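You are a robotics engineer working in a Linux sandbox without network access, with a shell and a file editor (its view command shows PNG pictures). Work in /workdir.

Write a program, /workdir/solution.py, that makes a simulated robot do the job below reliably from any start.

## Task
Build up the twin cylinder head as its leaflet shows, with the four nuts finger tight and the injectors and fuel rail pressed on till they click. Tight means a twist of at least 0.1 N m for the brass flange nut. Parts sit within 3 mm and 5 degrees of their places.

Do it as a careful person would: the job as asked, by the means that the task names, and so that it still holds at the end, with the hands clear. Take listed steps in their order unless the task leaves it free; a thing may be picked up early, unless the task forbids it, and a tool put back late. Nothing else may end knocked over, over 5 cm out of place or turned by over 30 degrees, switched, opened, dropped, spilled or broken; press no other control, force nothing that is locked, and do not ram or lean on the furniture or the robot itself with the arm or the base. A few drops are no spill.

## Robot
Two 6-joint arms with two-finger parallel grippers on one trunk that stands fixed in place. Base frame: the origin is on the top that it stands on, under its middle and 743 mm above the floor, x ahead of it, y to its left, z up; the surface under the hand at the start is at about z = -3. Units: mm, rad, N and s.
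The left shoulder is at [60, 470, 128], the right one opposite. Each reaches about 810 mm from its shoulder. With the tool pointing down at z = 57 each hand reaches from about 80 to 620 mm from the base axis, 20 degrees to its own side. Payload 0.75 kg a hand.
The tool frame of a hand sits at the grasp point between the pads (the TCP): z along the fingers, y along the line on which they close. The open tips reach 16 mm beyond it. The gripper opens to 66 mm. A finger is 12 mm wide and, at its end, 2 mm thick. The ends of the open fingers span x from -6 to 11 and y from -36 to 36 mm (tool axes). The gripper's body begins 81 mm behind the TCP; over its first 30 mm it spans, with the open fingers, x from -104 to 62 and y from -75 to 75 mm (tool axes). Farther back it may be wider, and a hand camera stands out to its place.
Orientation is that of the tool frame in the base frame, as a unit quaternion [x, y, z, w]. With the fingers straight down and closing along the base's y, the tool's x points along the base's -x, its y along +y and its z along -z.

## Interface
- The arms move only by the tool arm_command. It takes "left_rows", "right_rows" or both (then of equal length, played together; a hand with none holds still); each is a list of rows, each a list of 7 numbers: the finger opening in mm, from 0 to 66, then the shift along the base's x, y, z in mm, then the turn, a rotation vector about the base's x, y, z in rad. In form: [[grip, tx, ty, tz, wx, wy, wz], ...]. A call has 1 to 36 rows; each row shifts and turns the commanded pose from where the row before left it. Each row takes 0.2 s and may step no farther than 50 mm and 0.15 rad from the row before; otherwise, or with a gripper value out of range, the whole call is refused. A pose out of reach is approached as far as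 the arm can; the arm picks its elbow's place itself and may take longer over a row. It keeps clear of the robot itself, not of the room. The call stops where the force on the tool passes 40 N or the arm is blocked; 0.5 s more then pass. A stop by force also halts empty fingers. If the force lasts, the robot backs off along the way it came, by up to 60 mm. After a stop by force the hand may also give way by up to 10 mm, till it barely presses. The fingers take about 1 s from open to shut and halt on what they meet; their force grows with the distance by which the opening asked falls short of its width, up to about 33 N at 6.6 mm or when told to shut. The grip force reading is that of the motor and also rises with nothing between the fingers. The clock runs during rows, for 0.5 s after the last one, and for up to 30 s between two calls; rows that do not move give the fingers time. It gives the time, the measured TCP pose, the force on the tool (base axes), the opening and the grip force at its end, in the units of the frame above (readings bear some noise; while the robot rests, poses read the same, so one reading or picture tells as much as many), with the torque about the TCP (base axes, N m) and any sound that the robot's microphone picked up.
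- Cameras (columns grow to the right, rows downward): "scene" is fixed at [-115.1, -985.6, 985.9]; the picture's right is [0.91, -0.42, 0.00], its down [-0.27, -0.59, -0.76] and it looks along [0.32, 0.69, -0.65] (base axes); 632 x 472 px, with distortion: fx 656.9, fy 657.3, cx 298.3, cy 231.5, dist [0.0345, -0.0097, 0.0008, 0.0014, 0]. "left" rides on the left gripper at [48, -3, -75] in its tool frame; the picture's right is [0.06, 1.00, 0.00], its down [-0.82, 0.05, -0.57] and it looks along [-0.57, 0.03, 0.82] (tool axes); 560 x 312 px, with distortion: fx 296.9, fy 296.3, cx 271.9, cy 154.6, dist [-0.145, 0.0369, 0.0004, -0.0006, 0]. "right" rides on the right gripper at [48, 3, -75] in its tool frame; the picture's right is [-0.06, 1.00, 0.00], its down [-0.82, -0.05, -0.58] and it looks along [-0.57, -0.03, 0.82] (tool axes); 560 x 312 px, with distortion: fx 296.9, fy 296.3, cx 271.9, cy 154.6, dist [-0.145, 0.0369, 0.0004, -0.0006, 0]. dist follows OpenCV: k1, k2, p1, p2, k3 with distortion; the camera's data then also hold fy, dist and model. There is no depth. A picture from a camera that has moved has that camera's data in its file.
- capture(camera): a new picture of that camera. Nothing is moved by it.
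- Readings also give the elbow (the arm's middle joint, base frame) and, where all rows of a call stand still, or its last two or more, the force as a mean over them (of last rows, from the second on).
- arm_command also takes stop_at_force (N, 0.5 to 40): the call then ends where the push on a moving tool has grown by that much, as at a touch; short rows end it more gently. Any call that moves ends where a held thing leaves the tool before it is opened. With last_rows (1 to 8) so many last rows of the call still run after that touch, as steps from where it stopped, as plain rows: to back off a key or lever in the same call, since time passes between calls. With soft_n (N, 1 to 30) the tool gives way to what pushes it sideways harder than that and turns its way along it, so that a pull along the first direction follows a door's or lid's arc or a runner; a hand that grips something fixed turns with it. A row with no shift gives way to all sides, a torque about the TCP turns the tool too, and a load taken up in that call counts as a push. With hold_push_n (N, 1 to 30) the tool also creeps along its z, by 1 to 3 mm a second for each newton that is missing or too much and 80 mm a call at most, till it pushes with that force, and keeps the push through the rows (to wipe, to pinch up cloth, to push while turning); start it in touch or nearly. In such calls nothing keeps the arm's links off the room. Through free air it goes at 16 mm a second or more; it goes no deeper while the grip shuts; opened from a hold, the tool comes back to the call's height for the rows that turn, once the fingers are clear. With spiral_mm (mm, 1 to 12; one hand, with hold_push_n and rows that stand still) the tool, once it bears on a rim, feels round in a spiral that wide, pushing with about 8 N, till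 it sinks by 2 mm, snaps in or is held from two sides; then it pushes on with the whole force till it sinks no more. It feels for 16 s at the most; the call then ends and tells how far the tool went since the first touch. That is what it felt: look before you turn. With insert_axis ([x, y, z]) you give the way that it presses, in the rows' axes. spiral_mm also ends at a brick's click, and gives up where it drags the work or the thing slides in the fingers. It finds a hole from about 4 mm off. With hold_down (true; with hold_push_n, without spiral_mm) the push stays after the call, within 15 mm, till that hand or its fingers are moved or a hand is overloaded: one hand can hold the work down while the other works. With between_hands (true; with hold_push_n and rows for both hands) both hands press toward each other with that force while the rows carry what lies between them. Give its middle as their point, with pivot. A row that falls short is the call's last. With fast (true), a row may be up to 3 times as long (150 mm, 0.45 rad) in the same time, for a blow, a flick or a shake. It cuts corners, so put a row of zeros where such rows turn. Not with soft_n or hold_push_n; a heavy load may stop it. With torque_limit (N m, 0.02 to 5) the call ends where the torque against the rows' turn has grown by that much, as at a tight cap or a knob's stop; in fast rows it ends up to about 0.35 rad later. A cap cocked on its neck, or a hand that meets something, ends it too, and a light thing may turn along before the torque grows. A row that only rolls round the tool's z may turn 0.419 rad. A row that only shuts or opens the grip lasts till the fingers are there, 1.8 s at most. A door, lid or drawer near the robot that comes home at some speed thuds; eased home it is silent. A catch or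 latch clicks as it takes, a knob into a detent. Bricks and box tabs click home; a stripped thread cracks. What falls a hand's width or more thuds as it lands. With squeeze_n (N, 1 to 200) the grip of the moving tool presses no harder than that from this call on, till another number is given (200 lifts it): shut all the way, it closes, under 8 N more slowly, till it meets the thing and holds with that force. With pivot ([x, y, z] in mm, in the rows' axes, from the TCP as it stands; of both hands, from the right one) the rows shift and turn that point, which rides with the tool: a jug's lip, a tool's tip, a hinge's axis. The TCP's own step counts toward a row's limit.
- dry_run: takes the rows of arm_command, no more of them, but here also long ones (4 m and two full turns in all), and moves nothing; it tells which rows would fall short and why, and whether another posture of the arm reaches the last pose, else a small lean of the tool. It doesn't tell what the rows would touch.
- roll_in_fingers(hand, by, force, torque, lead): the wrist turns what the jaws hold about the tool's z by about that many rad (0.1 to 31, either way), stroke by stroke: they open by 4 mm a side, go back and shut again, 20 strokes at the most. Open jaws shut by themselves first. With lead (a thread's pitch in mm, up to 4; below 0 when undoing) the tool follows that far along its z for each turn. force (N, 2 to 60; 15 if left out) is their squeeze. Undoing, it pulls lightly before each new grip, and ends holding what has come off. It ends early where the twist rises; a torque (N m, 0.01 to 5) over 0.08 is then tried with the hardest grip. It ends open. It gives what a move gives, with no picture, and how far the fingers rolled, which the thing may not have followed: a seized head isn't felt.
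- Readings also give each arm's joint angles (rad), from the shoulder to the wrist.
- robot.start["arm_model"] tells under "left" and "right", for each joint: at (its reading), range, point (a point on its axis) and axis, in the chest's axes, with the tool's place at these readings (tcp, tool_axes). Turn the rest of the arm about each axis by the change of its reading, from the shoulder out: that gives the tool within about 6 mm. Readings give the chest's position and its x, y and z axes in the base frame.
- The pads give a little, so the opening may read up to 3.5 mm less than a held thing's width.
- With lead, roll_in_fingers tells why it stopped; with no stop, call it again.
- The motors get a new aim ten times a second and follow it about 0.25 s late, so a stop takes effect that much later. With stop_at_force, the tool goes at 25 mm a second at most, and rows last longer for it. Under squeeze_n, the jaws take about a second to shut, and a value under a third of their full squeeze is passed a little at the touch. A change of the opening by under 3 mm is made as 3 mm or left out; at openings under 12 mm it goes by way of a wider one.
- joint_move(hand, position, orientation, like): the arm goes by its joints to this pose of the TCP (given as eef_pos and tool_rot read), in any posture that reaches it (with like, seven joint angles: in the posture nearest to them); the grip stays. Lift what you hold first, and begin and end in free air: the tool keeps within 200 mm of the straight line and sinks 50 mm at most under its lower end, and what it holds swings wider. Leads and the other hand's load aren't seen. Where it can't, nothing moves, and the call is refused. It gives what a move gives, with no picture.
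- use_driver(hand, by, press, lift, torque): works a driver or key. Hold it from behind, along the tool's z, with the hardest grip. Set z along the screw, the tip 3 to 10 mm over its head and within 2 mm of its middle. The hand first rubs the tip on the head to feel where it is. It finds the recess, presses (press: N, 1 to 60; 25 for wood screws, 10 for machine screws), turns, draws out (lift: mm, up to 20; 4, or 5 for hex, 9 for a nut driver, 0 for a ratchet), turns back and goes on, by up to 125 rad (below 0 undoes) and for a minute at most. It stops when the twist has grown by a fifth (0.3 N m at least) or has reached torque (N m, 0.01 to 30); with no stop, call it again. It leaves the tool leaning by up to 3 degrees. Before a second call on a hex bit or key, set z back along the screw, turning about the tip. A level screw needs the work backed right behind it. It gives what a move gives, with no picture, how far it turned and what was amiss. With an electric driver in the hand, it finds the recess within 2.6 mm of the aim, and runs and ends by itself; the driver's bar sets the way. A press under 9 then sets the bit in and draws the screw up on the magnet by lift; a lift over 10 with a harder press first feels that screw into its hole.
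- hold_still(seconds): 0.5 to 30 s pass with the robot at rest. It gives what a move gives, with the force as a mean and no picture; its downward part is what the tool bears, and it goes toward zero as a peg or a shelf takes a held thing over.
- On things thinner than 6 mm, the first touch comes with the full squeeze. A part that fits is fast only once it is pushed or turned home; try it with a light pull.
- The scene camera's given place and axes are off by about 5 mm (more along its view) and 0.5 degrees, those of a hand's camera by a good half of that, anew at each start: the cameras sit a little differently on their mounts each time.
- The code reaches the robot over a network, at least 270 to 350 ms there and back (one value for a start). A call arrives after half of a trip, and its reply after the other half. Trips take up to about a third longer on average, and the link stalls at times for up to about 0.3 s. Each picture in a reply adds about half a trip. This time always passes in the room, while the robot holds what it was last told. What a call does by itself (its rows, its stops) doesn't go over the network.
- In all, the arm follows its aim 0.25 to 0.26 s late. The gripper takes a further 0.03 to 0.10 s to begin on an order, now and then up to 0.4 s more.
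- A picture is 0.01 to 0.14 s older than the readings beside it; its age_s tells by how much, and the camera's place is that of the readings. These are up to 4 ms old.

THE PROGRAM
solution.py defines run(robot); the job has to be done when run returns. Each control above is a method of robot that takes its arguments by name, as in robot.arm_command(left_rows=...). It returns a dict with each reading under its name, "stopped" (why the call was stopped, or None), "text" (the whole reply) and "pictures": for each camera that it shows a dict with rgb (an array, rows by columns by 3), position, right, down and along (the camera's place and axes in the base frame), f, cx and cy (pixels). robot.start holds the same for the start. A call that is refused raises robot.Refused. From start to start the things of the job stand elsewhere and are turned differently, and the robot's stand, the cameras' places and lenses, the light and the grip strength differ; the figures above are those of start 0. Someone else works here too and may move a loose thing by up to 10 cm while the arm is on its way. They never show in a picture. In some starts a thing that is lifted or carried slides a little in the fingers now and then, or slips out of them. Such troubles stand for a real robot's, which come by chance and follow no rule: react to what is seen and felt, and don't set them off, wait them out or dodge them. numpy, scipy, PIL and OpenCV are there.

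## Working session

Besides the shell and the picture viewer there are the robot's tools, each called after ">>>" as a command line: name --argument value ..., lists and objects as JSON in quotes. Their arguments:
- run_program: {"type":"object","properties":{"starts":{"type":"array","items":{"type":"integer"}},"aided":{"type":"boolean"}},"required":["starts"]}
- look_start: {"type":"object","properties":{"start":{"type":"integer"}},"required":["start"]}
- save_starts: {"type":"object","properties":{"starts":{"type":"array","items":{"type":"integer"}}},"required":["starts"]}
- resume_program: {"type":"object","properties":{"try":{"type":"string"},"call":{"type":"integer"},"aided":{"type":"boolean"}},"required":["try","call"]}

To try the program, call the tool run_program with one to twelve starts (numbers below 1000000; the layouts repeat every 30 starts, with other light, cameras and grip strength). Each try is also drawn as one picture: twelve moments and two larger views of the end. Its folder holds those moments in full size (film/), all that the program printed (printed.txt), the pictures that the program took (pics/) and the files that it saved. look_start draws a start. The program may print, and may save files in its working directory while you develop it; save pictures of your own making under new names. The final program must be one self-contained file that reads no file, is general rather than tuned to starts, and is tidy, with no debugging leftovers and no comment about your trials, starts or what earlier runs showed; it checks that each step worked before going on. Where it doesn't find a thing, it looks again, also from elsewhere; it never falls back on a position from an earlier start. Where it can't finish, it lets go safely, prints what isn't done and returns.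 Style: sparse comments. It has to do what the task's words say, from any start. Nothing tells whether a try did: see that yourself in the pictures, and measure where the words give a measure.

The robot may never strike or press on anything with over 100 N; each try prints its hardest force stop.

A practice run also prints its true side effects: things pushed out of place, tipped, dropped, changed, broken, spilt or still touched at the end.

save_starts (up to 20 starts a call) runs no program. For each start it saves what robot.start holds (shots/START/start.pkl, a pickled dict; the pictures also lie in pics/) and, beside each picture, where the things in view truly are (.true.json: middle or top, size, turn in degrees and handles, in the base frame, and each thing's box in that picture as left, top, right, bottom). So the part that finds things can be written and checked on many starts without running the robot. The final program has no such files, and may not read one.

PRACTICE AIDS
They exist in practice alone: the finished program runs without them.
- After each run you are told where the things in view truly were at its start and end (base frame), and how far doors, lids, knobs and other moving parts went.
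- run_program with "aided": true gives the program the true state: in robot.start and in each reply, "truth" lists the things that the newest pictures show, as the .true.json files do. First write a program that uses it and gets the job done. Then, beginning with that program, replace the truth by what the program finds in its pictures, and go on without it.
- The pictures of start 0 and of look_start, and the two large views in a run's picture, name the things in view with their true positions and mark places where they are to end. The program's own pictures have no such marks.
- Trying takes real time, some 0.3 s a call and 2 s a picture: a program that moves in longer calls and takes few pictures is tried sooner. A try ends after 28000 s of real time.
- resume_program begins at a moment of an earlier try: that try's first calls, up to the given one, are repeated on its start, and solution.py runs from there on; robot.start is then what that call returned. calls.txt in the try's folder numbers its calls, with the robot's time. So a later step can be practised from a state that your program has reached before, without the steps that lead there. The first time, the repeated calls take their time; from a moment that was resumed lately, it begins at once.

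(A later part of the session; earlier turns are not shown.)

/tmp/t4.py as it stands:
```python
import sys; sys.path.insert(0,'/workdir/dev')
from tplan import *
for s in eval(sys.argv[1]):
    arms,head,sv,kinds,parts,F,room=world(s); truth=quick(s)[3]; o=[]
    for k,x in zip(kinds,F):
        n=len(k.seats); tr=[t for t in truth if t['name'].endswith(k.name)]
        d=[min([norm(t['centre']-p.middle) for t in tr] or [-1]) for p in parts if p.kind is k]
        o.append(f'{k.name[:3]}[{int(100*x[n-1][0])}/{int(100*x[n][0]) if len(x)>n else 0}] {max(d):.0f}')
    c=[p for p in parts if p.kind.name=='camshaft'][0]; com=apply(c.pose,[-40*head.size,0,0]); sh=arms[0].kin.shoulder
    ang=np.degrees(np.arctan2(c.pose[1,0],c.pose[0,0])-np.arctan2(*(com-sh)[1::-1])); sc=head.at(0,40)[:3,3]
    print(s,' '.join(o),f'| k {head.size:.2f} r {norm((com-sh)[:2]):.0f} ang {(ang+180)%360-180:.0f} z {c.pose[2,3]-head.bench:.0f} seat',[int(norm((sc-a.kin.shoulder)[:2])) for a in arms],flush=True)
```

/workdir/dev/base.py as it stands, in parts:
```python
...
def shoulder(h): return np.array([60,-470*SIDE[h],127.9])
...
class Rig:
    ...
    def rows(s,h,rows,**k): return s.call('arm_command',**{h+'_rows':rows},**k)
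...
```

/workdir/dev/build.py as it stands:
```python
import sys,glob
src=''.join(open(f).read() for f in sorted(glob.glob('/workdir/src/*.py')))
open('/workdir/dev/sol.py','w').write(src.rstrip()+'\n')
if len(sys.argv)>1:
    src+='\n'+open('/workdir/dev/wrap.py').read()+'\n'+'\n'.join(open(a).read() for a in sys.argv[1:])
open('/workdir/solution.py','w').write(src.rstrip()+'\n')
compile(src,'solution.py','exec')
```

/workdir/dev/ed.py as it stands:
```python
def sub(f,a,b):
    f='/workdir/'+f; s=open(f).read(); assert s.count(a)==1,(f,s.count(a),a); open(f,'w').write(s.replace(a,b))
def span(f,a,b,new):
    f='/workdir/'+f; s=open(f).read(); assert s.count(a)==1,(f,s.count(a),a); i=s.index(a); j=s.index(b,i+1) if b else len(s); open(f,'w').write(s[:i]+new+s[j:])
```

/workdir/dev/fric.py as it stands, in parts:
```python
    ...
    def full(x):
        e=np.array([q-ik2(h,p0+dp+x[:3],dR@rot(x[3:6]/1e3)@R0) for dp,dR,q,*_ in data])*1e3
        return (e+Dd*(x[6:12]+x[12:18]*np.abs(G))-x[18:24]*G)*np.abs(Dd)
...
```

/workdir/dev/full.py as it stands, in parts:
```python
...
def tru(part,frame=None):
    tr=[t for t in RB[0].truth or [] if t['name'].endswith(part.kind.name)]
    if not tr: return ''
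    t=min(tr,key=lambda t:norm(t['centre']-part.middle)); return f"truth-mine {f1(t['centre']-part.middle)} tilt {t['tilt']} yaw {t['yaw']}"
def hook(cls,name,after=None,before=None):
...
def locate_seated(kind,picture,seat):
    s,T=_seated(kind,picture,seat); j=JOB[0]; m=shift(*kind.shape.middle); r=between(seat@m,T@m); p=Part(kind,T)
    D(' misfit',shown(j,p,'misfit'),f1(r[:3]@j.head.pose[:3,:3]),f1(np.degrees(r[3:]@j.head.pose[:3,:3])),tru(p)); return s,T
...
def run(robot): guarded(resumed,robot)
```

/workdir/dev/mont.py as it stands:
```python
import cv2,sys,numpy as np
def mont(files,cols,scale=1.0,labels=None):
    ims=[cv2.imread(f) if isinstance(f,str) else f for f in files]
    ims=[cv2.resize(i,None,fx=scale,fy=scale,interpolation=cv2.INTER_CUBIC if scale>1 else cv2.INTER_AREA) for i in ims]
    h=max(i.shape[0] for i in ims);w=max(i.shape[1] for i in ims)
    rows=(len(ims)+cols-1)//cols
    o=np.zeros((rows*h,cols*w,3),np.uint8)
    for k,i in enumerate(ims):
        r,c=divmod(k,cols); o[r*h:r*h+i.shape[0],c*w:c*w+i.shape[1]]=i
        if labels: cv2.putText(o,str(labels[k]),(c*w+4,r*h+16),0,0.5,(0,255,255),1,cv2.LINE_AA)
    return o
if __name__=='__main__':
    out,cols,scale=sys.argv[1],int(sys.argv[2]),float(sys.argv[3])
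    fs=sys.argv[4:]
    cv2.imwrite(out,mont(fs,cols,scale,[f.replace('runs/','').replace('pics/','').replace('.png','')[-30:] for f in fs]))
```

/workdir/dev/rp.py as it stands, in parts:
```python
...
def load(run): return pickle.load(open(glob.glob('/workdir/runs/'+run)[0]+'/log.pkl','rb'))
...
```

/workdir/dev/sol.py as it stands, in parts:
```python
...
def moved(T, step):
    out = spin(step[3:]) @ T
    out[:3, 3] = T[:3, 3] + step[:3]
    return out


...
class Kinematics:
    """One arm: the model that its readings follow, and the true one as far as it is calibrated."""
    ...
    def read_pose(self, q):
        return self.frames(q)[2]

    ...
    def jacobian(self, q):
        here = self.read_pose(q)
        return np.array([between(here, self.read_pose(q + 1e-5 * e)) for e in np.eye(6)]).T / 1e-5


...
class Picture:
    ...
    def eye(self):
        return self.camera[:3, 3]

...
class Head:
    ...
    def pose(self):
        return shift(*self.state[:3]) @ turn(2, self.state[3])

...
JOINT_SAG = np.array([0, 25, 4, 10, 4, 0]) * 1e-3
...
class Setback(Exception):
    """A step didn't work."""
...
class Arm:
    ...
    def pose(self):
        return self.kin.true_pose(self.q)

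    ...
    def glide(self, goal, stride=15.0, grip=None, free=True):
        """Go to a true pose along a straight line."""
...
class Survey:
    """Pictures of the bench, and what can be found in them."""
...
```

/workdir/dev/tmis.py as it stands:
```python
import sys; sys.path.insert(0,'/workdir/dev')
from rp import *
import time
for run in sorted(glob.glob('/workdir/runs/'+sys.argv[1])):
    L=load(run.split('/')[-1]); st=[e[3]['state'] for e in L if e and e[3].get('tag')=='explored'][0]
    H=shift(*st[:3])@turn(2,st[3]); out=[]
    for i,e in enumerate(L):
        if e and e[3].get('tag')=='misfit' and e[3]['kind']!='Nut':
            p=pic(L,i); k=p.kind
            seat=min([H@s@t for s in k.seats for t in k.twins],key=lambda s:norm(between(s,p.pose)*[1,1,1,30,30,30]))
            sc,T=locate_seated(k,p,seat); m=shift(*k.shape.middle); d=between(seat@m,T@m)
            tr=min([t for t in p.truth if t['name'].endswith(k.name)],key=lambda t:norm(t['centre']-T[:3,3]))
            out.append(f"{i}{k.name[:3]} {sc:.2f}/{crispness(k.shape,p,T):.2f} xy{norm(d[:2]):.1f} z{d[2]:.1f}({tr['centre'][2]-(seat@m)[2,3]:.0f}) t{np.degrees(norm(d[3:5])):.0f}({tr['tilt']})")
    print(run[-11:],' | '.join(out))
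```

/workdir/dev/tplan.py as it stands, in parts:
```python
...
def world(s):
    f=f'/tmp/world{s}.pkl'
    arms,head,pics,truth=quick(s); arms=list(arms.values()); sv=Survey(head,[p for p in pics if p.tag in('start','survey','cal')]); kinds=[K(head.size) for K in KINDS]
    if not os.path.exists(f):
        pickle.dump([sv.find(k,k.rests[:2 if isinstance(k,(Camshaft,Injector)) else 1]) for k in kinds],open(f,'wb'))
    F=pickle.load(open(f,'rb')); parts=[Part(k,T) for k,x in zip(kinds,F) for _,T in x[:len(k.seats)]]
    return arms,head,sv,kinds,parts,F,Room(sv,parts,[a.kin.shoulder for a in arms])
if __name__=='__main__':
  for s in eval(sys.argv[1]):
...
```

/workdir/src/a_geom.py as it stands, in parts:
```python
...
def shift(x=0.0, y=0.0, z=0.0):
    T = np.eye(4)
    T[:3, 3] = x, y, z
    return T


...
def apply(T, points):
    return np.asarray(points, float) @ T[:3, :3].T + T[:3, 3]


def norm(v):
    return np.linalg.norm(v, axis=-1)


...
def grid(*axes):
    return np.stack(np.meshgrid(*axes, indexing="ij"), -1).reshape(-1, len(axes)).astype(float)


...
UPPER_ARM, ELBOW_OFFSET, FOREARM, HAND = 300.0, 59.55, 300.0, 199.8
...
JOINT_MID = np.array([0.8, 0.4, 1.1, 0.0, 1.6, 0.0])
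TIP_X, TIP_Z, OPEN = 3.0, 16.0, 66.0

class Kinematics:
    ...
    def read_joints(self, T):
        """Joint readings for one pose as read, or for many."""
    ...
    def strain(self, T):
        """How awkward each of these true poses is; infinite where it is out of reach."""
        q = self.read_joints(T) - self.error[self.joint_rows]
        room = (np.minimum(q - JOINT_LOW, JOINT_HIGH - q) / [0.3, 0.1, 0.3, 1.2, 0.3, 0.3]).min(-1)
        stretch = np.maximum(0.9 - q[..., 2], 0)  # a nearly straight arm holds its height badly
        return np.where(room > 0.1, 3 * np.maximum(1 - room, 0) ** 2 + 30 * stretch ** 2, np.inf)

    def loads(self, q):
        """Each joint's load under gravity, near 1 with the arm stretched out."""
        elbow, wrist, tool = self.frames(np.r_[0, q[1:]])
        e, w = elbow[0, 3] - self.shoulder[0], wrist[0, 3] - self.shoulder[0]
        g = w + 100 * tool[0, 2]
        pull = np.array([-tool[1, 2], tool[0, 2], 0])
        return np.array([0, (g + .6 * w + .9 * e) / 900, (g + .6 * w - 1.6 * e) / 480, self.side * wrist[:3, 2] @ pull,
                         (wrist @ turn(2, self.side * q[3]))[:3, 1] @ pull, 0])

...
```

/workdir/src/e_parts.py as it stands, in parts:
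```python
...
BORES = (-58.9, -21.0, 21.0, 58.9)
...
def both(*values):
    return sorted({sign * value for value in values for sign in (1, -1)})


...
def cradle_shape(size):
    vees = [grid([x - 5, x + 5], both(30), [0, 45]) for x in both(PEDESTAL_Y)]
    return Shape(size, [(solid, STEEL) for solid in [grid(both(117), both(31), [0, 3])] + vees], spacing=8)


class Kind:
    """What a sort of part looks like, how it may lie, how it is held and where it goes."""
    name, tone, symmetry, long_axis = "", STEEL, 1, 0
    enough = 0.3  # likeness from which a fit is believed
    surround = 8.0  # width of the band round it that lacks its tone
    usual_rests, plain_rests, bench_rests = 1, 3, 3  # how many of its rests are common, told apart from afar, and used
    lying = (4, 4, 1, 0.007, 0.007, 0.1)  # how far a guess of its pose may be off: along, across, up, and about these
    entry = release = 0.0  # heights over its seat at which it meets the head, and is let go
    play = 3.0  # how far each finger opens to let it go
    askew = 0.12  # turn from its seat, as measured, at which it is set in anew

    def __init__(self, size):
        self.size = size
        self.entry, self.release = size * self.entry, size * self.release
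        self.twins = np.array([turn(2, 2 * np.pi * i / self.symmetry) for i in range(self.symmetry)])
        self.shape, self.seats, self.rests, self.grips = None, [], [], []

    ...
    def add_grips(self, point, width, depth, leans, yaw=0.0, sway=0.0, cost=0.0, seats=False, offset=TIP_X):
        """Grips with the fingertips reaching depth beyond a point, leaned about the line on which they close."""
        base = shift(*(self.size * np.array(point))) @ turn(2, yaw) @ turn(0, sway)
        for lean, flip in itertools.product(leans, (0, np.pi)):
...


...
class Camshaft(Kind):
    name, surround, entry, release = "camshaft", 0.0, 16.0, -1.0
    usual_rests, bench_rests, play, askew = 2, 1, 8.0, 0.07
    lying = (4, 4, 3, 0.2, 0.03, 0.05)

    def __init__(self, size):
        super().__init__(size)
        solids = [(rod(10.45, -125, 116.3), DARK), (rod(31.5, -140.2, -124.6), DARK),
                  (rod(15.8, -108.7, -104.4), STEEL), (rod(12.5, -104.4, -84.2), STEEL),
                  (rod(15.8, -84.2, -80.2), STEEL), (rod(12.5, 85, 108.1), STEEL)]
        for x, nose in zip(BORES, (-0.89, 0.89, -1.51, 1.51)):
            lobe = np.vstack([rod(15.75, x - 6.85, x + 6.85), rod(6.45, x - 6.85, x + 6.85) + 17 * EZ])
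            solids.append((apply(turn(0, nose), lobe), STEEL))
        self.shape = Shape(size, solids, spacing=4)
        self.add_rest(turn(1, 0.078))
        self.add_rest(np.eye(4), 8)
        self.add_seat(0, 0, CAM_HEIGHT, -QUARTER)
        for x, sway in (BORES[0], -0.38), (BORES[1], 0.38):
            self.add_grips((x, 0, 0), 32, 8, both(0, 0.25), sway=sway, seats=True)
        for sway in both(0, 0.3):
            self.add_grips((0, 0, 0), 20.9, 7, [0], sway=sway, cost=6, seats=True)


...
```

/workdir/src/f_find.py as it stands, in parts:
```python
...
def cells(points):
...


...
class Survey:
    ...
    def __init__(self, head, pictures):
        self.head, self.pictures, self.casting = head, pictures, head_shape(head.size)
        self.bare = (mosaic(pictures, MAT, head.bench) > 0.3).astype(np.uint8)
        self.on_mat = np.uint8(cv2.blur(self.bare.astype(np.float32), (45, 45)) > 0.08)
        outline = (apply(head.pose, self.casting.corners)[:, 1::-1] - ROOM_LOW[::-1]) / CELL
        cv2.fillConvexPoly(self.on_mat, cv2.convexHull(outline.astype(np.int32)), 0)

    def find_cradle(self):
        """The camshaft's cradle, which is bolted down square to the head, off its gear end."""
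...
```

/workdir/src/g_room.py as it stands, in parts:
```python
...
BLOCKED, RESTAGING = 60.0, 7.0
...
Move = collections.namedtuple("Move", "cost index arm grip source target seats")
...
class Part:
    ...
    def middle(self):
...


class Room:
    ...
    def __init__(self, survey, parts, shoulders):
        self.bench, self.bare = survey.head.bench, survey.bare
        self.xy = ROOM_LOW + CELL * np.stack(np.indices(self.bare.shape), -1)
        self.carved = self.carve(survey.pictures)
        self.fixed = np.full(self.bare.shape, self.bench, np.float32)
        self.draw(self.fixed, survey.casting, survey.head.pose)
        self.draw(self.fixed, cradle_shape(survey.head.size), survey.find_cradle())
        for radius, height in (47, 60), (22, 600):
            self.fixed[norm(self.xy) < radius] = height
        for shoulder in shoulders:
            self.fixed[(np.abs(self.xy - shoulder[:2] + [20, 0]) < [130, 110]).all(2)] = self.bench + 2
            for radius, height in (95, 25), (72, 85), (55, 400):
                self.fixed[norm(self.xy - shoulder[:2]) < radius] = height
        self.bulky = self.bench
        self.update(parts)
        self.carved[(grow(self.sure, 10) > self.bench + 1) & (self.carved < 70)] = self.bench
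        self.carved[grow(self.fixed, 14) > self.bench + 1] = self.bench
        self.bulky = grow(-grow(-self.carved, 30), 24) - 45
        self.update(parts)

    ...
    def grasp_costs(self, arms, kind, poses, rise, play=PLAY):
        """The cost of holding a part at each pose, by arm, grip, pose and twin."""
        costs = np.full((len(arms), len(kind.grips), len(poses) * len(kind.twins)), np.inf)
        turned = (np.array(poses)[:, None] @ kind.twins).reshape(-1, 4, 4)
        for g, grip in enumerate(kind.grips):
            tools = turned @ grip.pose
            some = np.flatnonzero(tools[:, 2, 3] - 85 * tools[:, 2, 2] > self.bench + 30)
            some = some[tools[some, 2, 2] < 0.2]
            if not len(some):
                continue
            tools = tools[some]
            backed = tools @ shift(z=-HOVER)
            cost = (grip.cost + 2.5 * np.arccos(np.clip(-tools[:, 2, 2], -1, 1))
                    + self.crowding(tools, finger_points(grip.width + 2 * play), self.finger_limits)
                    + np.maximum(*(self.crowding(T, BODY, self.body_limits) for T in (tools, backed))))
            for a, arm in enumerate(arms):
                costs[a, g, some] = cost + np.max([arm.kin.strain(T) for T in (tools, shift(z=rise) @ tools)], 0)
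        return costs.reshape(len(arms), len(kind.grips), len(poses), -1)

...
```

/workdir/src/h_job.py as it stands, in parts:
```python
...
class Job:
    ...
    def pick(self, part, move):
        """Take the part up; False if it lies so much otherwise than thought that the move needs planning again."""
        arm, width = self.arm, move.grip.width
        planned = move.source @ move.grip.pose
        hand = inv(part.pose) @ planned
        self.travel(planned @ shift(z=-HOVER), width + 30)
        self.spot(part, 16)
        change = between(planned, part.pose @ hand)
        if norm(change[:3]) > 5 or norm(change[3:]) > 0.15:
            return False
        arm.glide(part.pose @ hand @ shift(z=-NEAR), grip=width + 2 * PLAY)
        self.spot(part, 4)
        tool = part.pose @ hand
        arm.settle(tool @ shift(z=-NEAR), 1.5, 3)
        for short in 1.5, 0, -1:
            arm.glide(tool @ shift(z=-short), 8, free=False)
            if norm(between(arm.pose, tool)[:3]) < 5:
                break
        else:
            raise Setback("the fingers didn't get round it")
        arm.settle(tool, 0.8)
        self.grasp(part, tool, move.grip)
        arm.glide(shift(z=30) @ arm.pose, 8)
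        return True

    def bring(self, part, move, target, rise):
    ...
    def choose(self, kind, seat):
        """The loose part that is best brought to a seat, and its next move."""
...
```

View /workdir/v/a.jpg

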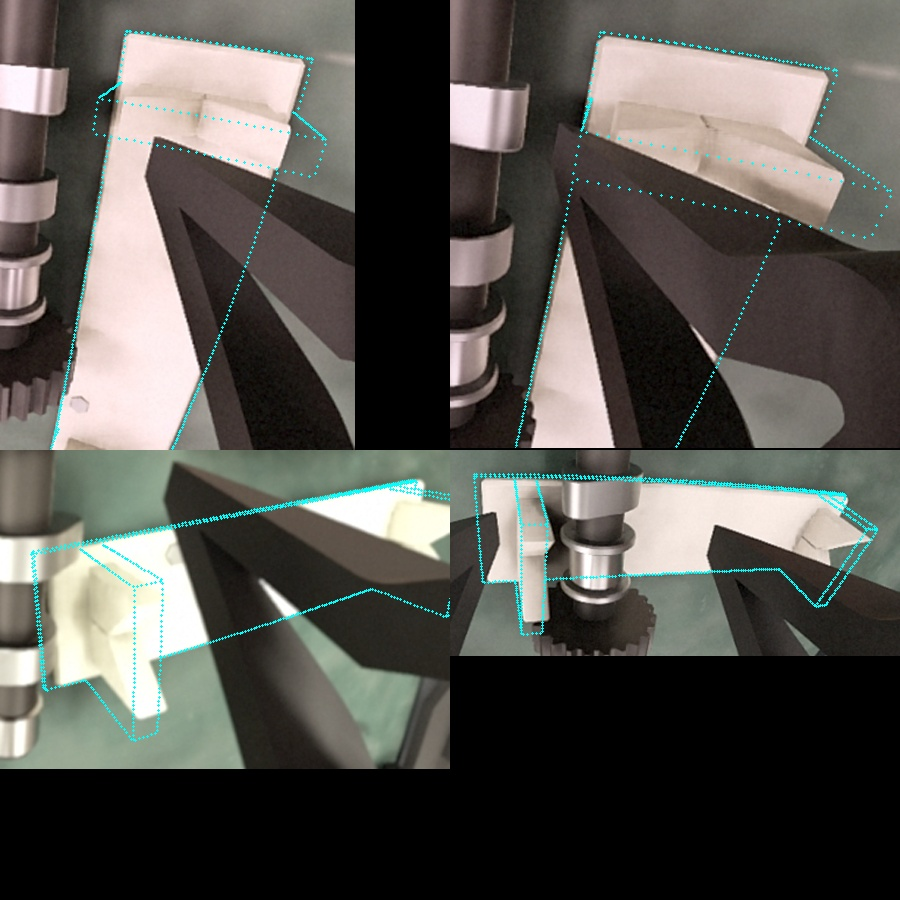

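```bash
cd /workdir && cat > /tmp/ed5.py <<'E'
import sys; sys.path.insert(0,'/workdir/dev')
from ed import *
F='src/e_parts.py'
sub(F,'grid([x - 5, x + 5], both(30), [0, 45])','grid([x - 6, x + 6], both(24), [0, 44])')
sub(F,'''    play = 3.0 ''','''    weight = 0.0
    play = 3.0 ''')
sub(F,'self.entry, self.release = size * self.entry, size * self.release','self.entry, self.release, self.weight = size * self.entry, size * self.release, size ** 3 * self.weight')
sub(F,'usual_rests, bench_rests, play, askew = 2, 1, 8.0, 0.07','usual_rests, bench_rests, weight, play, askew = 2, 1, 5.0, 8.0, 0.07')
sub(F,'''        for x, sway in (BORES[0], -0.38), (BORES[1], 0.38):
            self.add_grips((x, 0, 0), 32, 8, both(0, 0.25), sway=sway, seats=True)
''','''        for (x, side), sway in itertools.product(zip(BORES, (-1, 1)), (0.38, 0.62)):
            self.add_grips((x, 0, 0), 32, 8, both(0, 0.25, 0.5), sway=side * sway, seats=True)
''')
F='src/f_find.py'
sub(F,'''        outline = (apply(head.pose''','''        self.cradle = self.find_cradle()
        self.on_mat[cells(apply(self.cradle, grid(np.arange(-140, 140), np.arange(-100, 100), [0])))] = 1
        outline = (apply(head.pose''')
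F='src/g_room.py'
sub(F,'survey.find_cradle()','survey.cradle')
sub(F,'''"""The cost of holding a part at each pose, by arm, grip, pose and twin."""
        costs = np.full((len(arms),''','''"""The costs of setting a part down at each pose and of taking it up there, by arm, grip, pose and twin."""
        costs = np.full((2, len(arms),''')
span(F,'''                costs[a, g, some] =''',None,'''                strain = np.max([arm.kin.strain(T) for T in (tools, shift(z=rise) @ tools)], 0)
                costs[:, a, g, some] = cost + strain + np.outer((2, 20), arm.kin.overload(tools, kind.weight))
        return costs.reshape(2, len(arms), len(kind.grips), len(poses), -1)

    def plan(self, arms, part, goals, perches):
        """The first move of the best way to bring a part to one of the goals, regripping it where needed."""
        kind = part.kind
        picks = self.grasp_costs(arms, kind, [part.pose], 30)[1, :, :, 0] + part.doubts[..., None]
        places = self.grasp_costs(arms, kind, goals, kind.entry - kind.release + 6, kind.play)[0]
        places[:, [not grip.seats for grip in kind.grips]] = np.inf
        targets, ahead = list(goals), np.zeros(len(goals))
        if (picks.min(2) + places.min((2, 3))).min() > picks.min() + places.min() + RESTAGING:
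            stages = self.stages(kind, part.middle) + perches
            drops, takes = self.grasp_costs(arms, kind, stages, 30)
            places = np.concatenate([places, drops], 2)
            detour = RESTAGING + np.array([norm(stage[:3, 3] - part.middle) for stage in stages]) / 500
            targets, ahead = targets + stages, np.r_[ahead, np.full(len(stages), np.inf)]
            for _ in range(4):
                ahead[len(goals):] = (takes.min(3) + (places.min(3) + ahead).min(2, keepdims=True)).min((0, 1)) + detour
        total = picks.min(2)[..., None] + places.min(3) + ahead
        a, g, t = np.unravel_index(total.argmin(), total.shape)
        return Move(total.min(), (a, g), arms[a], kind.grips[g], part.pose @ kind.twins[picks[a, g].argmin()],
                    targets[t] @ kind.twins[places[a, g, t].argmin()], t < len(goals))


''')
F='src/a_geom.py'
sub(F,'''    def loads(self, q):''','''    def overload(self, T, weight):
        """By how many N m the shoulder is too weak to lift a weight at each of these true poses."""
        lift = self.read_joints(T)[..., 1]
        elbow = ELBOW_OFFSET * np.cos(lift) + UPPER_ARM * np.sin(lift)
        tool, wrist = (norm(T[..., :2, 3] - back * T[..., :2, 2] - self.shoulder[:2]) for back in (0, HAND))
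        torque = (0.5 * tool + 1.1 * wrist + 0.9 * elbow) / 120 + weight * tool / 1000
        return np.maximum(torque - SHOULDER_TORQUE, 0) * (weight > 0)

    def loads(self, q):''')
sub(F,'''TIP_X, TIP_Z, OPEN =''','''SHOULDER_TORQUE = 10.2
TIP_X, TIP_Z, OPEN =''')
F='src/h_job.py'
sub(F,'''        arm.glide(shift(z=30) @ arm.pose, 8)
        return True
''','''        lifted = shift(z=30) @ arm.pose
        for _ in range(4):
            arm.glide(lifted, 8)
            if arm.pose[2, 3] > lifted[2, 3] - 8:
                return True
        raise Setback("it couldn't be lifted")
''')
E
python3 /tmp/ed5.py && python3 dev/build.py dev/full.py && rm /tmp/world3.pkl && python3 /tmp/t4.py '[3]' && python3 - <<'E'
import re
s=open('/workdir/dev/tplan.py').read()
s=s[:s.index("if __name__")]+'''def job_of(s):
    arms,head,sv,kinds,parts,F,room=world(s); j=Job.__new__(Job)
    j.arms,j.arm,j.head,j.kinds,j.parts,j.survey,j.room=arms,arms[0],head,kinds,parts,sv,room; return j
if __name__=='__main__':
  for s in eval(sys.argv[1]):
    j=job_of(s); t0=time.time(); out=[]
    for k in j.kinds:
        o=[k.name[:3]]; side=sum(p.middle[1] for p in j.parts if p.kind is k)
        for seat in sorted(k.seats,key=lambda seat:side*seat[1,3]):
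            G=j.head.pose@seat; txt=''
            if len(sys.argv)>2 and k.name[:3] not in sys.argv[2:]:
                p=next(p for p in j.parts if p.kind is k and p.seat is None); p.pose=p.seat=G; continue
            for it in range(4):
                try: p,m=j.choose(k,G)
                except Setback as e: txt+='X'; break
                txt+=m.arm.hand[0].upper()+f'{m.cost:.0f}'; j.arm=m.arm
                if k.weight: txt+=f'(g{m.index[1]} T{10.2+m.arm.kin.overload(m.source@m.grip.pose,k.weight):.1f}/{10.2+m.arm.kin.overload(m.target@m.grip.pose,k.weight):.1f}'+(')' if m.seats else f' to {m.target[0,3]:.0f},{m.target[1,3]:.0f})')
                p.pose=m.target
                if m.seats: break
            p.pose=p.seat=G; o.append(txt)
        if len(o)>1: out.append(' '.join(o))
    print(s,' | '.join(out),f'{time.time()-t0:.0f}s',flush=True)
'''
open('/workdir/dev/tplan.py','w').write(s)
E
(python3 dev/tplan.py 'range(0,30,2)' cam > /tmp/o1 & python3 dev/tplan.py 'range(1,30,2)' cam > /tmp/o2; wait); cat /tmp/o1 /tmp/o2 | sort -n
```

```text
3 tap[54/30] 3 cam[48/33] 8 cap[90/39] 3 nut[39/21] 4 inj[40/0] 5 fue[62/24] 2 | k 1.05 r 490 ang -146 z 22 seat [532, 580]
0 cam L6(g23 T10.2/11.1) 0s
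1 cam L2(g5 T10.2/10.2) 0s
2 cam L3(g23 T10.2/10.2) 0s
3 cam L9(g25 T10.2/11.6) 0s
4 cam L12(g21 T10.2/10.2) 0s
5 cam L26(g40 T10.6/12.1) 0s
6 cam L6(g23 T10.2/11.6) 0s
7 cam L15(g5 T10.2/10.6) 0s
8 cam L11(g25 T10.2/10.2 to 100,11)R2(g24 T10.2/10.2) 0s
9 cam L12(g24 T10.2/10.2 to 125,11)R2(g25 T10.2/10.2) 0s
10 cam L8(g22 T10.2/12.2) 0s
11 cam L12(g27 T10.2/10.2 to 125,12)R2(g23 T10.2/10.2) 0s
12 cam L2(g22 T10.2/10.3) 0s
13 cam L32(g40 T10.2/12.6 to 110,-169)R2(g4 T10.2/10.2) 0s
14 cam L17(g1 T10.2/12.2) 0s
15 cam L11(g20 T10.2/12.7) 0s
16 cam L3(g25 T10.2/10.6) 0s
17 cam L4(g25 T10.2/11.0) 0s
18 cam L3(g25 T10.2/10.9) 0s
19 cam L2(g24 T10.2/10.2) 0s
20 cam L4(g23 T10.2/10.9) 0s
21 cam L2(g25 T10.2/10.2) 0s
22 cam L15(g27 T10.2/10.2 to 175,112)L5(g23 T10.2/11.4) 0s
23 cam L13(g42 T10.2/10.2) 0s
24 cam L4(g25 T10.2/10.5) 0s
25 cam L2(g25 T10.2/10.2) 0s
26 cam L9(g3 T10.4/10.2) 0s
27 cam L12(g25 T10.2/10.3 to 119,-15)R2(g25 T10.2/10.2) 0s
28 cam L13(g23 T10.2/12.4) 0s
29 cam L22(g43 T10.2/10.2 to 170,-16)R2(g25 T10.2/10.2) 0s
```

```bash
cd /workdir && sed -i 's/np.outer((2, 20), arm.kin.overload/np.outer((5, 20), arm.kin.overload/' src/g_room.py && cat > dev/only.py <<'E'
ONLY=('camshaft',)
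_inst2=Job.install
Job.install=lambda j,k,s: k.name in ONLY and _inst2(j,k,s)
E
python3 dev/build.py dev/full.py dev/only.py
```

```text
(no output)
```

>>> run_program --starts '[35,43,59,52]' --aided true

```text
start 35: the program ran to its end; ended at 1104 s after 440 calls; force stops 0; side effects: none; picture: runs/025_start35/film.png
truly, at the start (base frame, mm): shimmed tappet middle [340.0, 358.0, 11.0], turned -15.0 degrees; shimmed tappet middle [597.0, 391.0, 11.0], turned 122.0 degrees; shimmed tappet middle [141.0, 110.0, 11.0], turned 55.0 degrees; shimmed tappet middle [657.0, 244.0, 11.0], turned 87.0 degrees; camshaft middle [491.0, 173.0, 21.0], turned 83.0 degrees; cam bearing cap middle [495.0, -21.0, 7.0], turned -62.0 degrees; cam bearing cap middle [383.0, -175.0, 7.0], turned 88.0 degrees; brass flange nut middle [112.0, -18.0, 4.0], turned -117.0 degrees; brass flange nut middle [241.0, -301.0, 4.0], turned -112.0 degrees; brass flange nut middle [430.0, -298.0, 4.0], turned 105.0 degrees; brass flange nut middle [520.0, -237.0, 4.0], turned -49.0 degrees; port injector middle [475.0, -127.0, 7.0], turned 69.0 degrees; port injector middle [318.0, -143.0, 7.0], turned -4.0 degrees; fuel rail middle [106.0, -201.0, 8.0], turned 75.0 degrees; cylinder head leaflet middle [656.0, -22.0, 127.0], turned -90.0 degrees
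truly, at the end (base frame, mm): shimmed tappet middle [340.0, 358.0, 11.0], turned -15.0 degrees; shimmed tappet middle [597.0, 391.0, 11.0], turned 122.0 degrees; shimmed tappet middle [141.0, 110.0, 11.0], turned 55.0 degrees; shimmed tappet middle [657.0, 244.0, 11.0], turned 87.0 degrees; camshaft middle [491.0, 173.0, 21.0], turned 83.0 degrees; cam bearing cap middle [495.0, -21.0, 7.0], turned -62.0 degrees; cam bearing cap middle [383.0, -175.0, 7.0], turned 88.0 degrees; brass flange nut middle [112.0, -18.0, 4.0], turned -117.0 degrees; brass flange nut middle [241.0, -301.0, 4.0], turned -112.0 degrees; brass flange nut middle [430.0, -298.0, 4.0], turned 105.0 degrees; brass flange nut middle [520.0, -237.0, 4.0], turned -49.0 degrees; port injector middle [475.0, -127.0, 7.0], turned 69.0 degrees; port injector middle [318.0, -143.0, 7.0], turned -4.0 degrees; fuel rail middle [106.0, -201.0, 8.0], turned 75.0 degrees; long lead boot middle [316.0, 525.0, 7.0], turned -1.0 degrees; long lead boot middle [274.0, 518.0, 7.0], turned -1.0 degrees
Stopped (camshaft: it wasn't found). Not fitted: 4 x tappet, 1 x camshaft, 2 x cap, 4 x nut, 2 x injector, 1 x fuel rail.

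start 43: the program ran to its end; ended at 259 s after 125 calls; force stops 0; side effects: none; picture: runs/025_start43/film.png
truly, at the start (base frame, mm): shimmed tappet middle [202.0, 210.0, 4.0], turned -49.0 degrees; shimmed tappet middle [87.0, -78.0, 4.0], turned 64.0 degrees; shimmed tappet middle [191.0, 85.0, 4.0], turned -151.0 degrees; shimmed tappet middle [163.0, 28.0, 4.0], turned 30.0 degrees; camshaft middle [474.0, 125.0, 13.0], turned 91.0 degrees; cam bearing cap middle [450.0, -293.0, 0.0], turned 136.0 degrees; cam bearing cap middle [225.0, -298.0, 0.0], turned -80.0 degrees; brass flange nut middle [508.0, -436.0, -3.0], turned -91.0 degrees; brass flange nut middle [221.0, -411.0, -3.0], turned -111.0 degrees; brass flange nut middle [155.0, -86.0, -3.0], turned -33.0 degrees; brass flange nut middle [353.0, -378.0, -3.0], turned 132.0 degrees; port injector middle [114.0, -315.0, 0.0], turned 117.0 degrees; port injector middle [210.0, -215.0, 0.0], turned -19.0 degrees; fuel rail middle [388.0, -498.0, 1.0], turned -92.0 degrees; long lead boot middle [306.0, 336.0, 2.0], turned 0.0 degrees; firing order chart middle [631.0, 566.0, 128.0], turned -90.0 degrees
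truly, at the end (base frame, mm): shimmed tappet middle [87.0, -78.0, 4.0], turned 64.0 degrees; shimmed tappet middle [191.0, 85.0, 4.0], turned -151.0 degrees; shimmed tappet middle [163.0, 28.0, 4.0], turned 30.0 degrees; camshaft middle [326.0, -132.0, 92.0], turned -90.0 degrees; cam bearing cap middle [450.0, -293.0, 0.0], turned 136.0 degrees; cam bearing cap middle [225.0, -298.0, 0.0], turned -80.0 degrees; brass flange nut middle [508.0, -436.0, -3.0], turned -91.0 degrees; brass flange nut middle [221.0, -411.0, -3.0], turned -111.0 degrees; brass flange nut middle [155.0, -86.0, -3.0], turned -33.0 degrees; port injector middle [114.0, -315.0, 0.0], turned 117.0 degrees; port injector middle [210.0, -215.0, 0.0], turned -19.0 degrees; fuel rail middle [388.0, -498.0, 1.0], turned -92.0 degrees; long lead boot middle [306.0, 336.0, 2.0], turned 0.0 degrees; long lead boot middle [264.0, 328.0, 2.0], turned 0.0 degrees; long lead boot middle [222.0, 336.0, 2.0], turned 0.0 degrees; long lead boot middle [180.0, 329.0, 2.0], turned 0.0 degrees
The cylinder head is built up.

start 59: the program ran to its end; ended at 278 s after 135 calls; force stops 0; side effects: none; picture: runs/025_start59/film.png
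truly, at the start (base frame, mm): shimmed tappet middle [382.0, 303.0, 6.0], turned -111.0 degrees; shimmed tappet middle [109.0, 146.0, 6.0], turned 179.0 degrees; shimmed tappet middle [211.0, 212.0, 6.0], turned -28.0 degrees; shimmed tappet middle [519.0, -30.0, 6.0], turned -173.0 degrees; camshaft middle [287.0, 53.0, 15.0], turned -172.0 degrees; cam bearing cap middle [449.0, -288.0, 3.0], turned 18.0 degrees; cam bearing cap middle [478.0, -427.0, 3.0], turned 113.0 degrees; brass flange nut middle [395.0, -348.0, 0.0], turned 176.0 degrees; brass flange nut middle [164.0, -214.0, 0.0], turned 122.0 degrees; brass flange nut middle [607.0, -413.0, 0.0], turned 89.0 degrees; brass flange nut middle [344.0, -456.0, 0.0], turned 114.0 degrees; port injector middle [429.0, -554.0, 3.0], turned 126.0 degrees; port injector middle [344.0, -299.0, 3.0], turned 71.0 degrees; fuel rail middle [698.0, -363.0, 4.0], turned -29.0 degrees; long lead boot middle [302.0, 373.0, 4.0], turned 5.0 degrees; long lead boot middle [261.0, 361.0, 4.0], turned 5.0 degrees
truly, at the end (base frame, mm): shimmed tappet middle [382.0, 303.0, 6.0], turned -111.0 degrees; shimmed tappet middle [109.0, 146.0, 6.0], turned 179.0 degrees; shimmed tappet middle [211.0, 212.0, 6.0], turned -28.0 degrees; shimmed tappet middle [519.0, -30.0, 6.0], turned -173.0 degrees; camshaft middle [368.0, -92.0, 93.0], turned -85.0 degrees; cam bearing cap middle [449.0, -288.0, 3.0], turned 18.0 degrees; cam bearing cap middle [478.0, -427.0, 3.0], turned 113.0 degrees; brass flange nut middle [395.0, -348.0, 0.0], turned 176.0 degrees; brass flange nut middle [164.0, -214.0, 0.0], turned 122.0 degrees; brass flange nut middle [607.0, -413.0, 0.0], turned 89.0 degrees; brass flange nut middle [344.0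, -456.0, 0.0], turned 114.0 degrees; port injector middle [429.0, -554.0, 3.0], turned 126.0 degrees; port injector middle [344.0, -299.0, 3.0], turned 71.0 degrees; fuel rail middle [698.0, -363.0, 4.0], turned -29.0 degrees; long lead boot middle [302.0, 373.0, 4.0], turned 5.0 degrees; long lead boot middle [261.0, 361.0, 4.0], turned 5.0 degrees
The cylinder head is built up.

start 52: the program ran to its end; ended at 232 s after 111 calls; force stops 1, the hardest at 40 N; side effects: ch camshaft is still touched; picture: runs/025_start52/film.png
truly, at the start (base frame, mm): shimmed tappet middle [511.0, 390.0, 10.0], turned 128.0 degrees; shimmed tappet middle [227.0, 217.0, 10.0], turned 94.0 degrees; shimmed tappet middle [414.0, 358.0, 10.0], turned -179.0 degrees; shimmed tappet middle [170.0, 263.0, 10.0], turned -65.0 degrees; camshaft middle [427.0, 184.0, 22.0], turned 121.0 degrees; cam bearing cap middle [608.0, -293.0, 7.0], turned 111.0 degrees; cam bearing cap middle [199.0, -98.0, 7.0], turned -78.0 degrees; brass flange nut middle [224.0, 52.0, 4.0], turned 121.0 degrees; brass flange nut middle [85.0, -253.0, 4.0], turned -11.0 degrees; brass flange nut middle [396.0, -448.0, 4.0], turned -131.0 degrees; brass flange nut middle [356.0, -454.0, 4.0], turned -19.0 degrees; port injector middle [494.0, -179.0, 7.0], turned -157.0 degrees; port injector middle [313.0, -367.0, 7.0], turned 174.0 degrees; fuel rail middle [341.0, -272.0, 8.0], turned -20.0 degrees; cylinder head leaflet middle [691.0, 12.0, 123.0], turned -94.0 degrees
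truly, at the end (base frame, mm): shimmed tappet middle [227.0, 217.0, 10.0], turned 94.0 degrees; shimmed tappet middle [414.0, 358.0, 10.0], turned -179.0 degrees; shimmed tappet middle [170.0, 263.0, 10.0], turned -65.0 degrees; camshaft middle [64.0, 2.0, 23.0], turned -86.0 degrees; cam bearing cap middle [608.0, -293.0, 7.0], turned 111.0 degrees; cam bearing cap middle [199.0, -98.0, 7.0], turned -78.0 degrees; brass flange nut middle [224.0, 52.0, 4.0], turned 121.0 degrees; brass flange nut middle [85.0, -253.0, 4.0], turned -11.0 degrees; brass flange nut middle [396.0, -448.0, 4.0], turned -131.0 degrees; brass flange nut middle [356.0, -454.0, 4.0], turned -19.0 degrees; port injector middle [494.0, -179.0, 7.0], turned -157.0 degrees; port injector middle [313.0, -367.0, 7.0], turned 174.0 degrees; fuel rail middle [341.0, -272.0, 8.0], turned -20.0 degrees; long lead boot middle [313.0, 446.0, 7.0], turned -1.0 degrees; long lead boot middle [355.0, 453.0, 7.0], turned -1.0 degrees; long lead boot middle [271.0, 455.0, 7.0], turned -1.0 degrees
Stopped (camshaft: the arm was blocked). Not fitted: 4 x tappet, 1 x camshaft, 2 x cap, 4 x nut, 2 x injector, 1 x fuel rail.
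```

```bash
cd /workdir; for s in 35 43 59 52; do echo "-- $s"; sed -n '3,27p' runs/025_start$s/dev.txt | sed 's/ r=[0-9]*//; s/truth-mine/tm/' | cut -c1-165; done
```

```text
-- 35
[82 t=146] == install camshaft [0.0 0.0 28.7]
[82 t=146] plan left cost 28 grip 9 from [489.4 185.3 21.9] stage [461.0 393.6 21.0]
[85 t=178] SETBACK in spot : it wasn't where it should be
[95 t=198]  found 0.42@490,186/1 0.22@833,286/1 0.17@476,186/1 0.15@357,240/1 0.14@479,124/1 0.12@619,112/1
[106 t=233]  found 0.44@490,186/1 0.26@491,194/1 0.19@373,274/1 0.15@391,599/1 0.15@640,-50/1 0.15@481,120/1
[106 t=233] seek camshaft [462.2 171.7 76.6] missing 0 [490.2 185.5 20.7] up 1.0
[106 t=233] plan left cost 28 grip 9 from [490.2 185.5 20.7] stage [461.0 393.6 21.0]
[109 t=253] SETBACK in spot : it wasn't where it should be
[119 t=273]  found 0.41@490,186/1 0.20@835,314/1 0.17@485,188/1 0.16@392,273/1 0.15@357,239/1 0.14@482,124/1
[130 t=307]  found 0.43@490,186/1 0.26@488,194/1 0.24@352,720/1 0.18@373,280/1 0.14@481,120/1 0.14@371,239/1
[163 t=381]  found 0.43@490,186/1 0.26@488,194/1 0.18@373,280/1 0.16@390,284/1 0.16@673,-136/1 0.14@481,120/1
[163 t=381] seek camshaft [464.1 171.0 76.3] missing 0 [488.3 193.7 38.2] up 1.0
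[163 t=381] plan left cost 21 grip 8 from [488.3 193.7 38.2] stage [461.0 393.6 21.0]
[165 t=396] SETBACK in spot : it wasn't where it should be
[175 t=414]  found 0.42@490,186/1 0.18@485,187/1 0.15@357,239/1 0.15@482,124/1 0.14@392,273/1 0.13@681,183/1
[186 t=448]  found 0.43@489,185/1 0.26@488,194/1 0.23@378,718/1 0.18@371,256/1 0.16@500,225/1 0.14@371,240/1
[219 t=522]  found 0.43@489,185/1 0.26@488,194/1 0.19@370,253/1 0.16@389,284/1 0.14@481,121/1 0.12@674,-141/1
[219 t=522] seek camshaft [462.5 178.8 89.0] missing 0 [489.1 185.3 22.2] up 1.0
[219 t=522] plan left cost 28 grip 9 from [489.1 185.3 22.2] stage [461.0 393.6 21.0]
[222 t=542] SETBACK in spot : it wasn't where it should be
[232 t=562]  found 0.42@490,185/1 0.19@834,319/1 0.15@474,190/1 0.14@357,239/1 0.14@617,113/1 0.13@482,124/1
[243 t=597]  found 0.42@490,185/1 0.26@491,193/1 0.20@379,716/1 0.15@371,239/1 0.14@481,120/1 0.13@359,572/1
[276 t=671]  found 0.42@490,185/1 0.26@491,193/1 0.16@860,321/1 0.15@371,239/1 0.14@319,559/1 0.14@481,120/1
[276 t=671] seek camshaft [463.1 171.8 74.5] missing 0 [491.4 193.1 38.7] up 1.0
[276 t=671] plan left cost 25 grip 8 from [491.4 193.1 38.7] stage [461.0 393.6 21.0]
-- 43
[82 t=148] == install camshaft [-0.0 0.0 28.7]
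[82 t=148] plan left cost 34 grip 40 from [476.1 131.0 12.3] stage [336.1 150.0 11.4]
[85 t=177]  spot 0.35 [-0.4 0.4 -0.9] z -1.0 tm [-1.7 -6.4 1.6] tilt 9 yaw 91.0
[87 t=179]  spot 0.18 [-0.3 0.1 0.2] z -0.4 tm [-1.4 -6.5 1.4] tilt 9 yaw 91.0
[92 t=185]  grasp 0.02 gap -0.5 [0.7 -0.1 -0.9][0.3 0.1 0.1] at [156.6 320.0 -59.7] tm [-1.1 -6.6 1.6] tilt 12 yaw 90.0
[96 t=196]  feel 0.02 gap -0.5 [0.7 -0.1 -0.9][0.3 0.1 0.1] at [9.9 326.0 -24.0] tm [-9.9 0.8 2.1] tilt 8 yaw 0.0
[101 t=206] plan left cost 12 grip 21 from [325.0 150.0 12.3] SEAT
[103 t=214]  spot 0.43 [-0.3 4.2 -1.0] z -1.1 tm [-8.7 0.8 1.7] tilt 14 yaw -1.0
[105 t=216]  spot 0.48 [-0.5 -0.2 -0.3] z -0.9 tm [-8.3 1.0 2.0] tilt 14 yaw -1.0
[110 t=222]  grasp 0.47 gap -0.6 [1.0 -0.0 0.4][0.1 0.1 -0.1] at [6.8 330.8 -60.6] tm [-8.1 1.2 2.3] tilt 14 yaw -1.0
[114 t=240]  feel 0.55 gap -0.6 [0.5 -0.1 0.6][0.1 3.1 -0.1] at [0.5 0.2 67.4] tm [-1.5 8.9 1.0] tilt 8 yaw -91.0
[120 t=248]  feel 0.63 gap -0.6 [0.5 -0.1 0.6][0.1 3.1 -0.1] at [0.3 1.4 29.8] tm [-2.0 8.8 0.4] tilt 6 yaw -90.0
[120 t=248]  sink True [-0.5 0.6 30.3] 
[124 t=254]  misfit 0.45 [-0.1 0.6 -1.2] [-0.3 2.1 -0.2] tm [-0.6 9.5 0.6] tilt 8 yaw -90.0
[124 t=254] DONE camshaft
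[125 t=259] end cpu 24.36
-- 59
[82 t=150] == install camshaft [0.0 0.0 28.7]
[82 t=150] plan right cost 21 grip 9 from [281.6 56.6 15.4] SEAT
[84 t=174]  spot 0.28 [0.7 -0.1 -0.1] z 0.1 tm [4.7 -3.5 -0.3] tilt 9 yaw -172.0
[84 t=174] plan left cost 22 grip 42 from [282.3 56.5 15.3] stage [130.5 34.5 14.7]
[87 t=186]  spot 0.47 [-1.0 0.6 -0.2] z -0.1 tm [5.7 -4.1 -0.2] tilt 9 yaw -172.0
[89 t=188]  spot 0.19 [-0.3 -0.0 -0.3] z -0.8 tm [6.0 -4.1 0.1] tilt 9 yaw -172.0
[98 t=198]  grasp 0.02 gap -0.3 [-0.8 -0.1 -2.1][-0.1 -0.1 -0.0] at [-93.6 183.8 -59.8] tm [5.9 -4.5 0.4] tilt 9 yaw -172.0
[103 t=216]  feel 0.18 gap -0.3 [0.7 -0.0 -3.7][-0.1 -5.4 0.0] at [-247.6 177.9 -27.5] tm [-6.4 -10.2 -2.2] tilt 5 yaw 59.0
[108 t=226] plan right cost 2 grip 24 from [125.0 25.0 15.5] SEAT
[111 t=235]  spot 0.59 [2.6 -1.2 -0.7] z -0.4 tm [-6.6 -9.8 0.2] tilt 9 yaw 60.0
[113 t=237]  spot 0.40 [0.1 -0.0 0.1] z -0.0 tm [-6.7 -9.8 0.0] tilt 9 yaw 60.0
[119 t=244]  grasp 0.24 gap -0.3 [0.5 -0.2 0.5][-0.1 0.0 -0.1] at [-244.6 173.7 -59.6] tm [-6.7 -9.7 0.2] tilt 9 yaw 60.0
[124 t=259]  feel 0.24 gap -0.3 [0.5 -0.2 0.5][-0.1 0.0 -0.1] at [-1.6 1.3 74.9] tm [-2.6 1.8 -0.3] tilt 2 yaw -85.0
[130 t=268]  feel 0.22 gap -0.3 [0.5 -0.2 0.5][-0.1 0.0 -0.1] at [-0.3 -1.7 27.8] tm [-3.1 2.4 -0.3] tilt 0 yaw -85.0
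[130 t=268]  sink True [-0.6 -1.1 27.4] 
[134 t=273]  misfit 0.51 [-0.5 -0.3 0.4] [0.6 1.2 0.4] tm [-2.8 1.2 -2.5] tilt 0 yaw -85.0
[134 t=273] DONE camshaft
[135 t=278] end cpu 23.76
-- 52
[82 t=151] == install camshaft [0.0 0.0 28.7]
[82 t=151] plan left cost 17 grip 26 from [424.6 189.4 20.6] stage [100.0 112.3 19.4]
[85 t=182]  spot 0.56 [-1.2 0.5 -0.1] z -2.9 tm [3.6 -5.9 1.5] tilt 10 yaw 121.0
[85 t=182] plan left cost 16 grip 24 from [423.4 189.9 20.5] SEAT
[87 t=185]  spot 0.44 [-0.1 0.4 0.3] z -2.6 tm [3.7 -6.3 1.2] tilt 10 yaw 121.0
[89 t=188]  spot 0.20 [0.1 -0.3 0.3] z -1.9 tm [3.6 -6.0 0.9] tilt 10 yaw 121.0
[95 t=195]  grasp 0.03 gap -0.3 [-0.6 0.1 0.1][-0.0 0.1 0.3] at [40.9 230.7 -57.8] tm [3.8 -6.5 0.9] tilt 10 yaw 121.0
[99 t=210]   ! {'left hand out of reach, approached as far as the arm can': 'row 11 (row 11: the arm is stretched; short by 7.0 mm and 0.087 rad)'}
[100 t=210]  feel 0.00 gap -0.3 [-0.6 0.1 0.1][-0.0 0.1 0.3] at [-1.4 23.1 140.9] tm [0.6 8.5 1.4] tilt 13 yaw -86.0
[101 t=213]   ! {'stopped': 'stopped in row 5 (left hand): the arm was blocked'}
[101 t=213] SETBACK in lower : the arm was blocked
[104 t=218]   ! {'stopped': 'stopped in row 5 (left hand): the force on the tool passed its limit at 40 N (the readings are from after the stop)'}
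[104 t=218] SETBACK in travel : the arm was blocked
[107 t=223]   ! {'stopped': 'stopped in row 7 (left hand): the arm was blocked'}
[107 t=223] SETBACK in travel : the arm was blocked
[110 t=228]   ! {'stopped': 'stopped in row 5 (left hand): the arm was blocked'}
[110 t=228] SETBACK in travel : the arm was blocked
[110 t=228] SETBACK in install : camshaft: the arm was blocked
[111 t=232] end cpu 25.07
```

```bash
cd /workdir && cat > dev/jl.py <<'E'
# joint log: jl.py RUN hand from to
import sys; sys.path.insert(0,'/workdir/dev')
from rp import *
run,h,a,b=sys.argv[1:5]; L=load(run); CK=pickle.load(open(glob.glob('/workdir/runs/'+run)[0]+'/ckpt.pkl','rb'))
kin=Kinematics(h,next(e for e in L if e)[2]['chest position'],np.eye(4))
for i in range(int(a),int(b)):
    r=L[i][2]
    if h+'_rows' not in L[i][1]: continue
    q=np.delete(r[h+'_joint angles'],2); rows=np.array(L[i][1][h+'_rows']); T=kin.read_pose(q)
    tau=kin.jacobian(q).T@np.r_[np.array(r[h+'_force'])/1000,r[h+'_moment']]
    aim0=CK[i-1]['arms'][h=='right']['aim']; C=kin.read_pose(aim0-JOINT_SAG*kin.loads(aim0))
    for row in rows: C=moved(C,row[1:])
    a1=kin.read_joints(C); a1=a1+JOINT_SAG*kin.loads(a1); a2=CK[i]['arms'][h=='right']['aim'] if i in CK else a1
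    print(i,len(rows),rows[:,1:4].sum(0).round(0),(1e3*q[[1,2,4]]).round(),'q-aim',(1e3*(q-a1))[[1,2,4]].round(),'learn',(1e3*(a2-a1))[[1,2,4]].round(),f'l {kin.loads(q)[1]:.2f} r {norm((T[:3,3]-kin.shoulder)[:2]):.0f} z {T[2,3]:.0f} tau {tau[1]:.1f}',(r['stopped'] or '')[8:17])
E
python3 dev/jl.py 025_start52 left 93 112; python3 dev/jl.py 025_start43 left 90 100;  python3 dev/rp.py 3 400 025_start35 85 025_start43 92 124
```

```text
93 1 [0. 1. 0.] [ 531. 1494. 1203.] q-aim [20.  6.  2.] learn [ 1. -0. -0.] l 1.04 r 463 z 33 tau 1.0 
94 1 [0. 0. 0.] [ 531. 1492. 1203.] q-aim [19.  4.  2.] learn [ 0. -0. -0.] l 1.04 r 463 z 34 tau 0.2 
90 1 [-1.  1. -1.] [ 510. 1628.  688.] q-aim [-16.  -7.  -2.] learn [ 0. -0.  1.] l 1.04 r 521 z 18 tau -0.7 
91 1 [0. 0. 0.] [ 510. 1628.  691.] q-aim [-16.  -7.   0.] learn [ 0. -0. -0.] l 1.04 r 520 z 18 tau -3.4 Traceback (most recent call last):
  File "/workdir/dev/jl.py", line 11, in <module>
    aim0=CK[i-1]['arms'][h=='right']['aim']; C=kin.read_pose(aim0-JOINT_SAG*kin.loads(aim0))
         ~~^^^^^
KeyError: 95
Traceback (most recent call last):
  File "/workdir/dev/jl.py", line 11, in <module>
    aim0=CK[i-1]['arms'][h=='right']['aim']; C=kin.read_pose(aim0-JOINT_SAG*kin.loads(aim0))
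         ~~^^^^^
KeyError: 92
```

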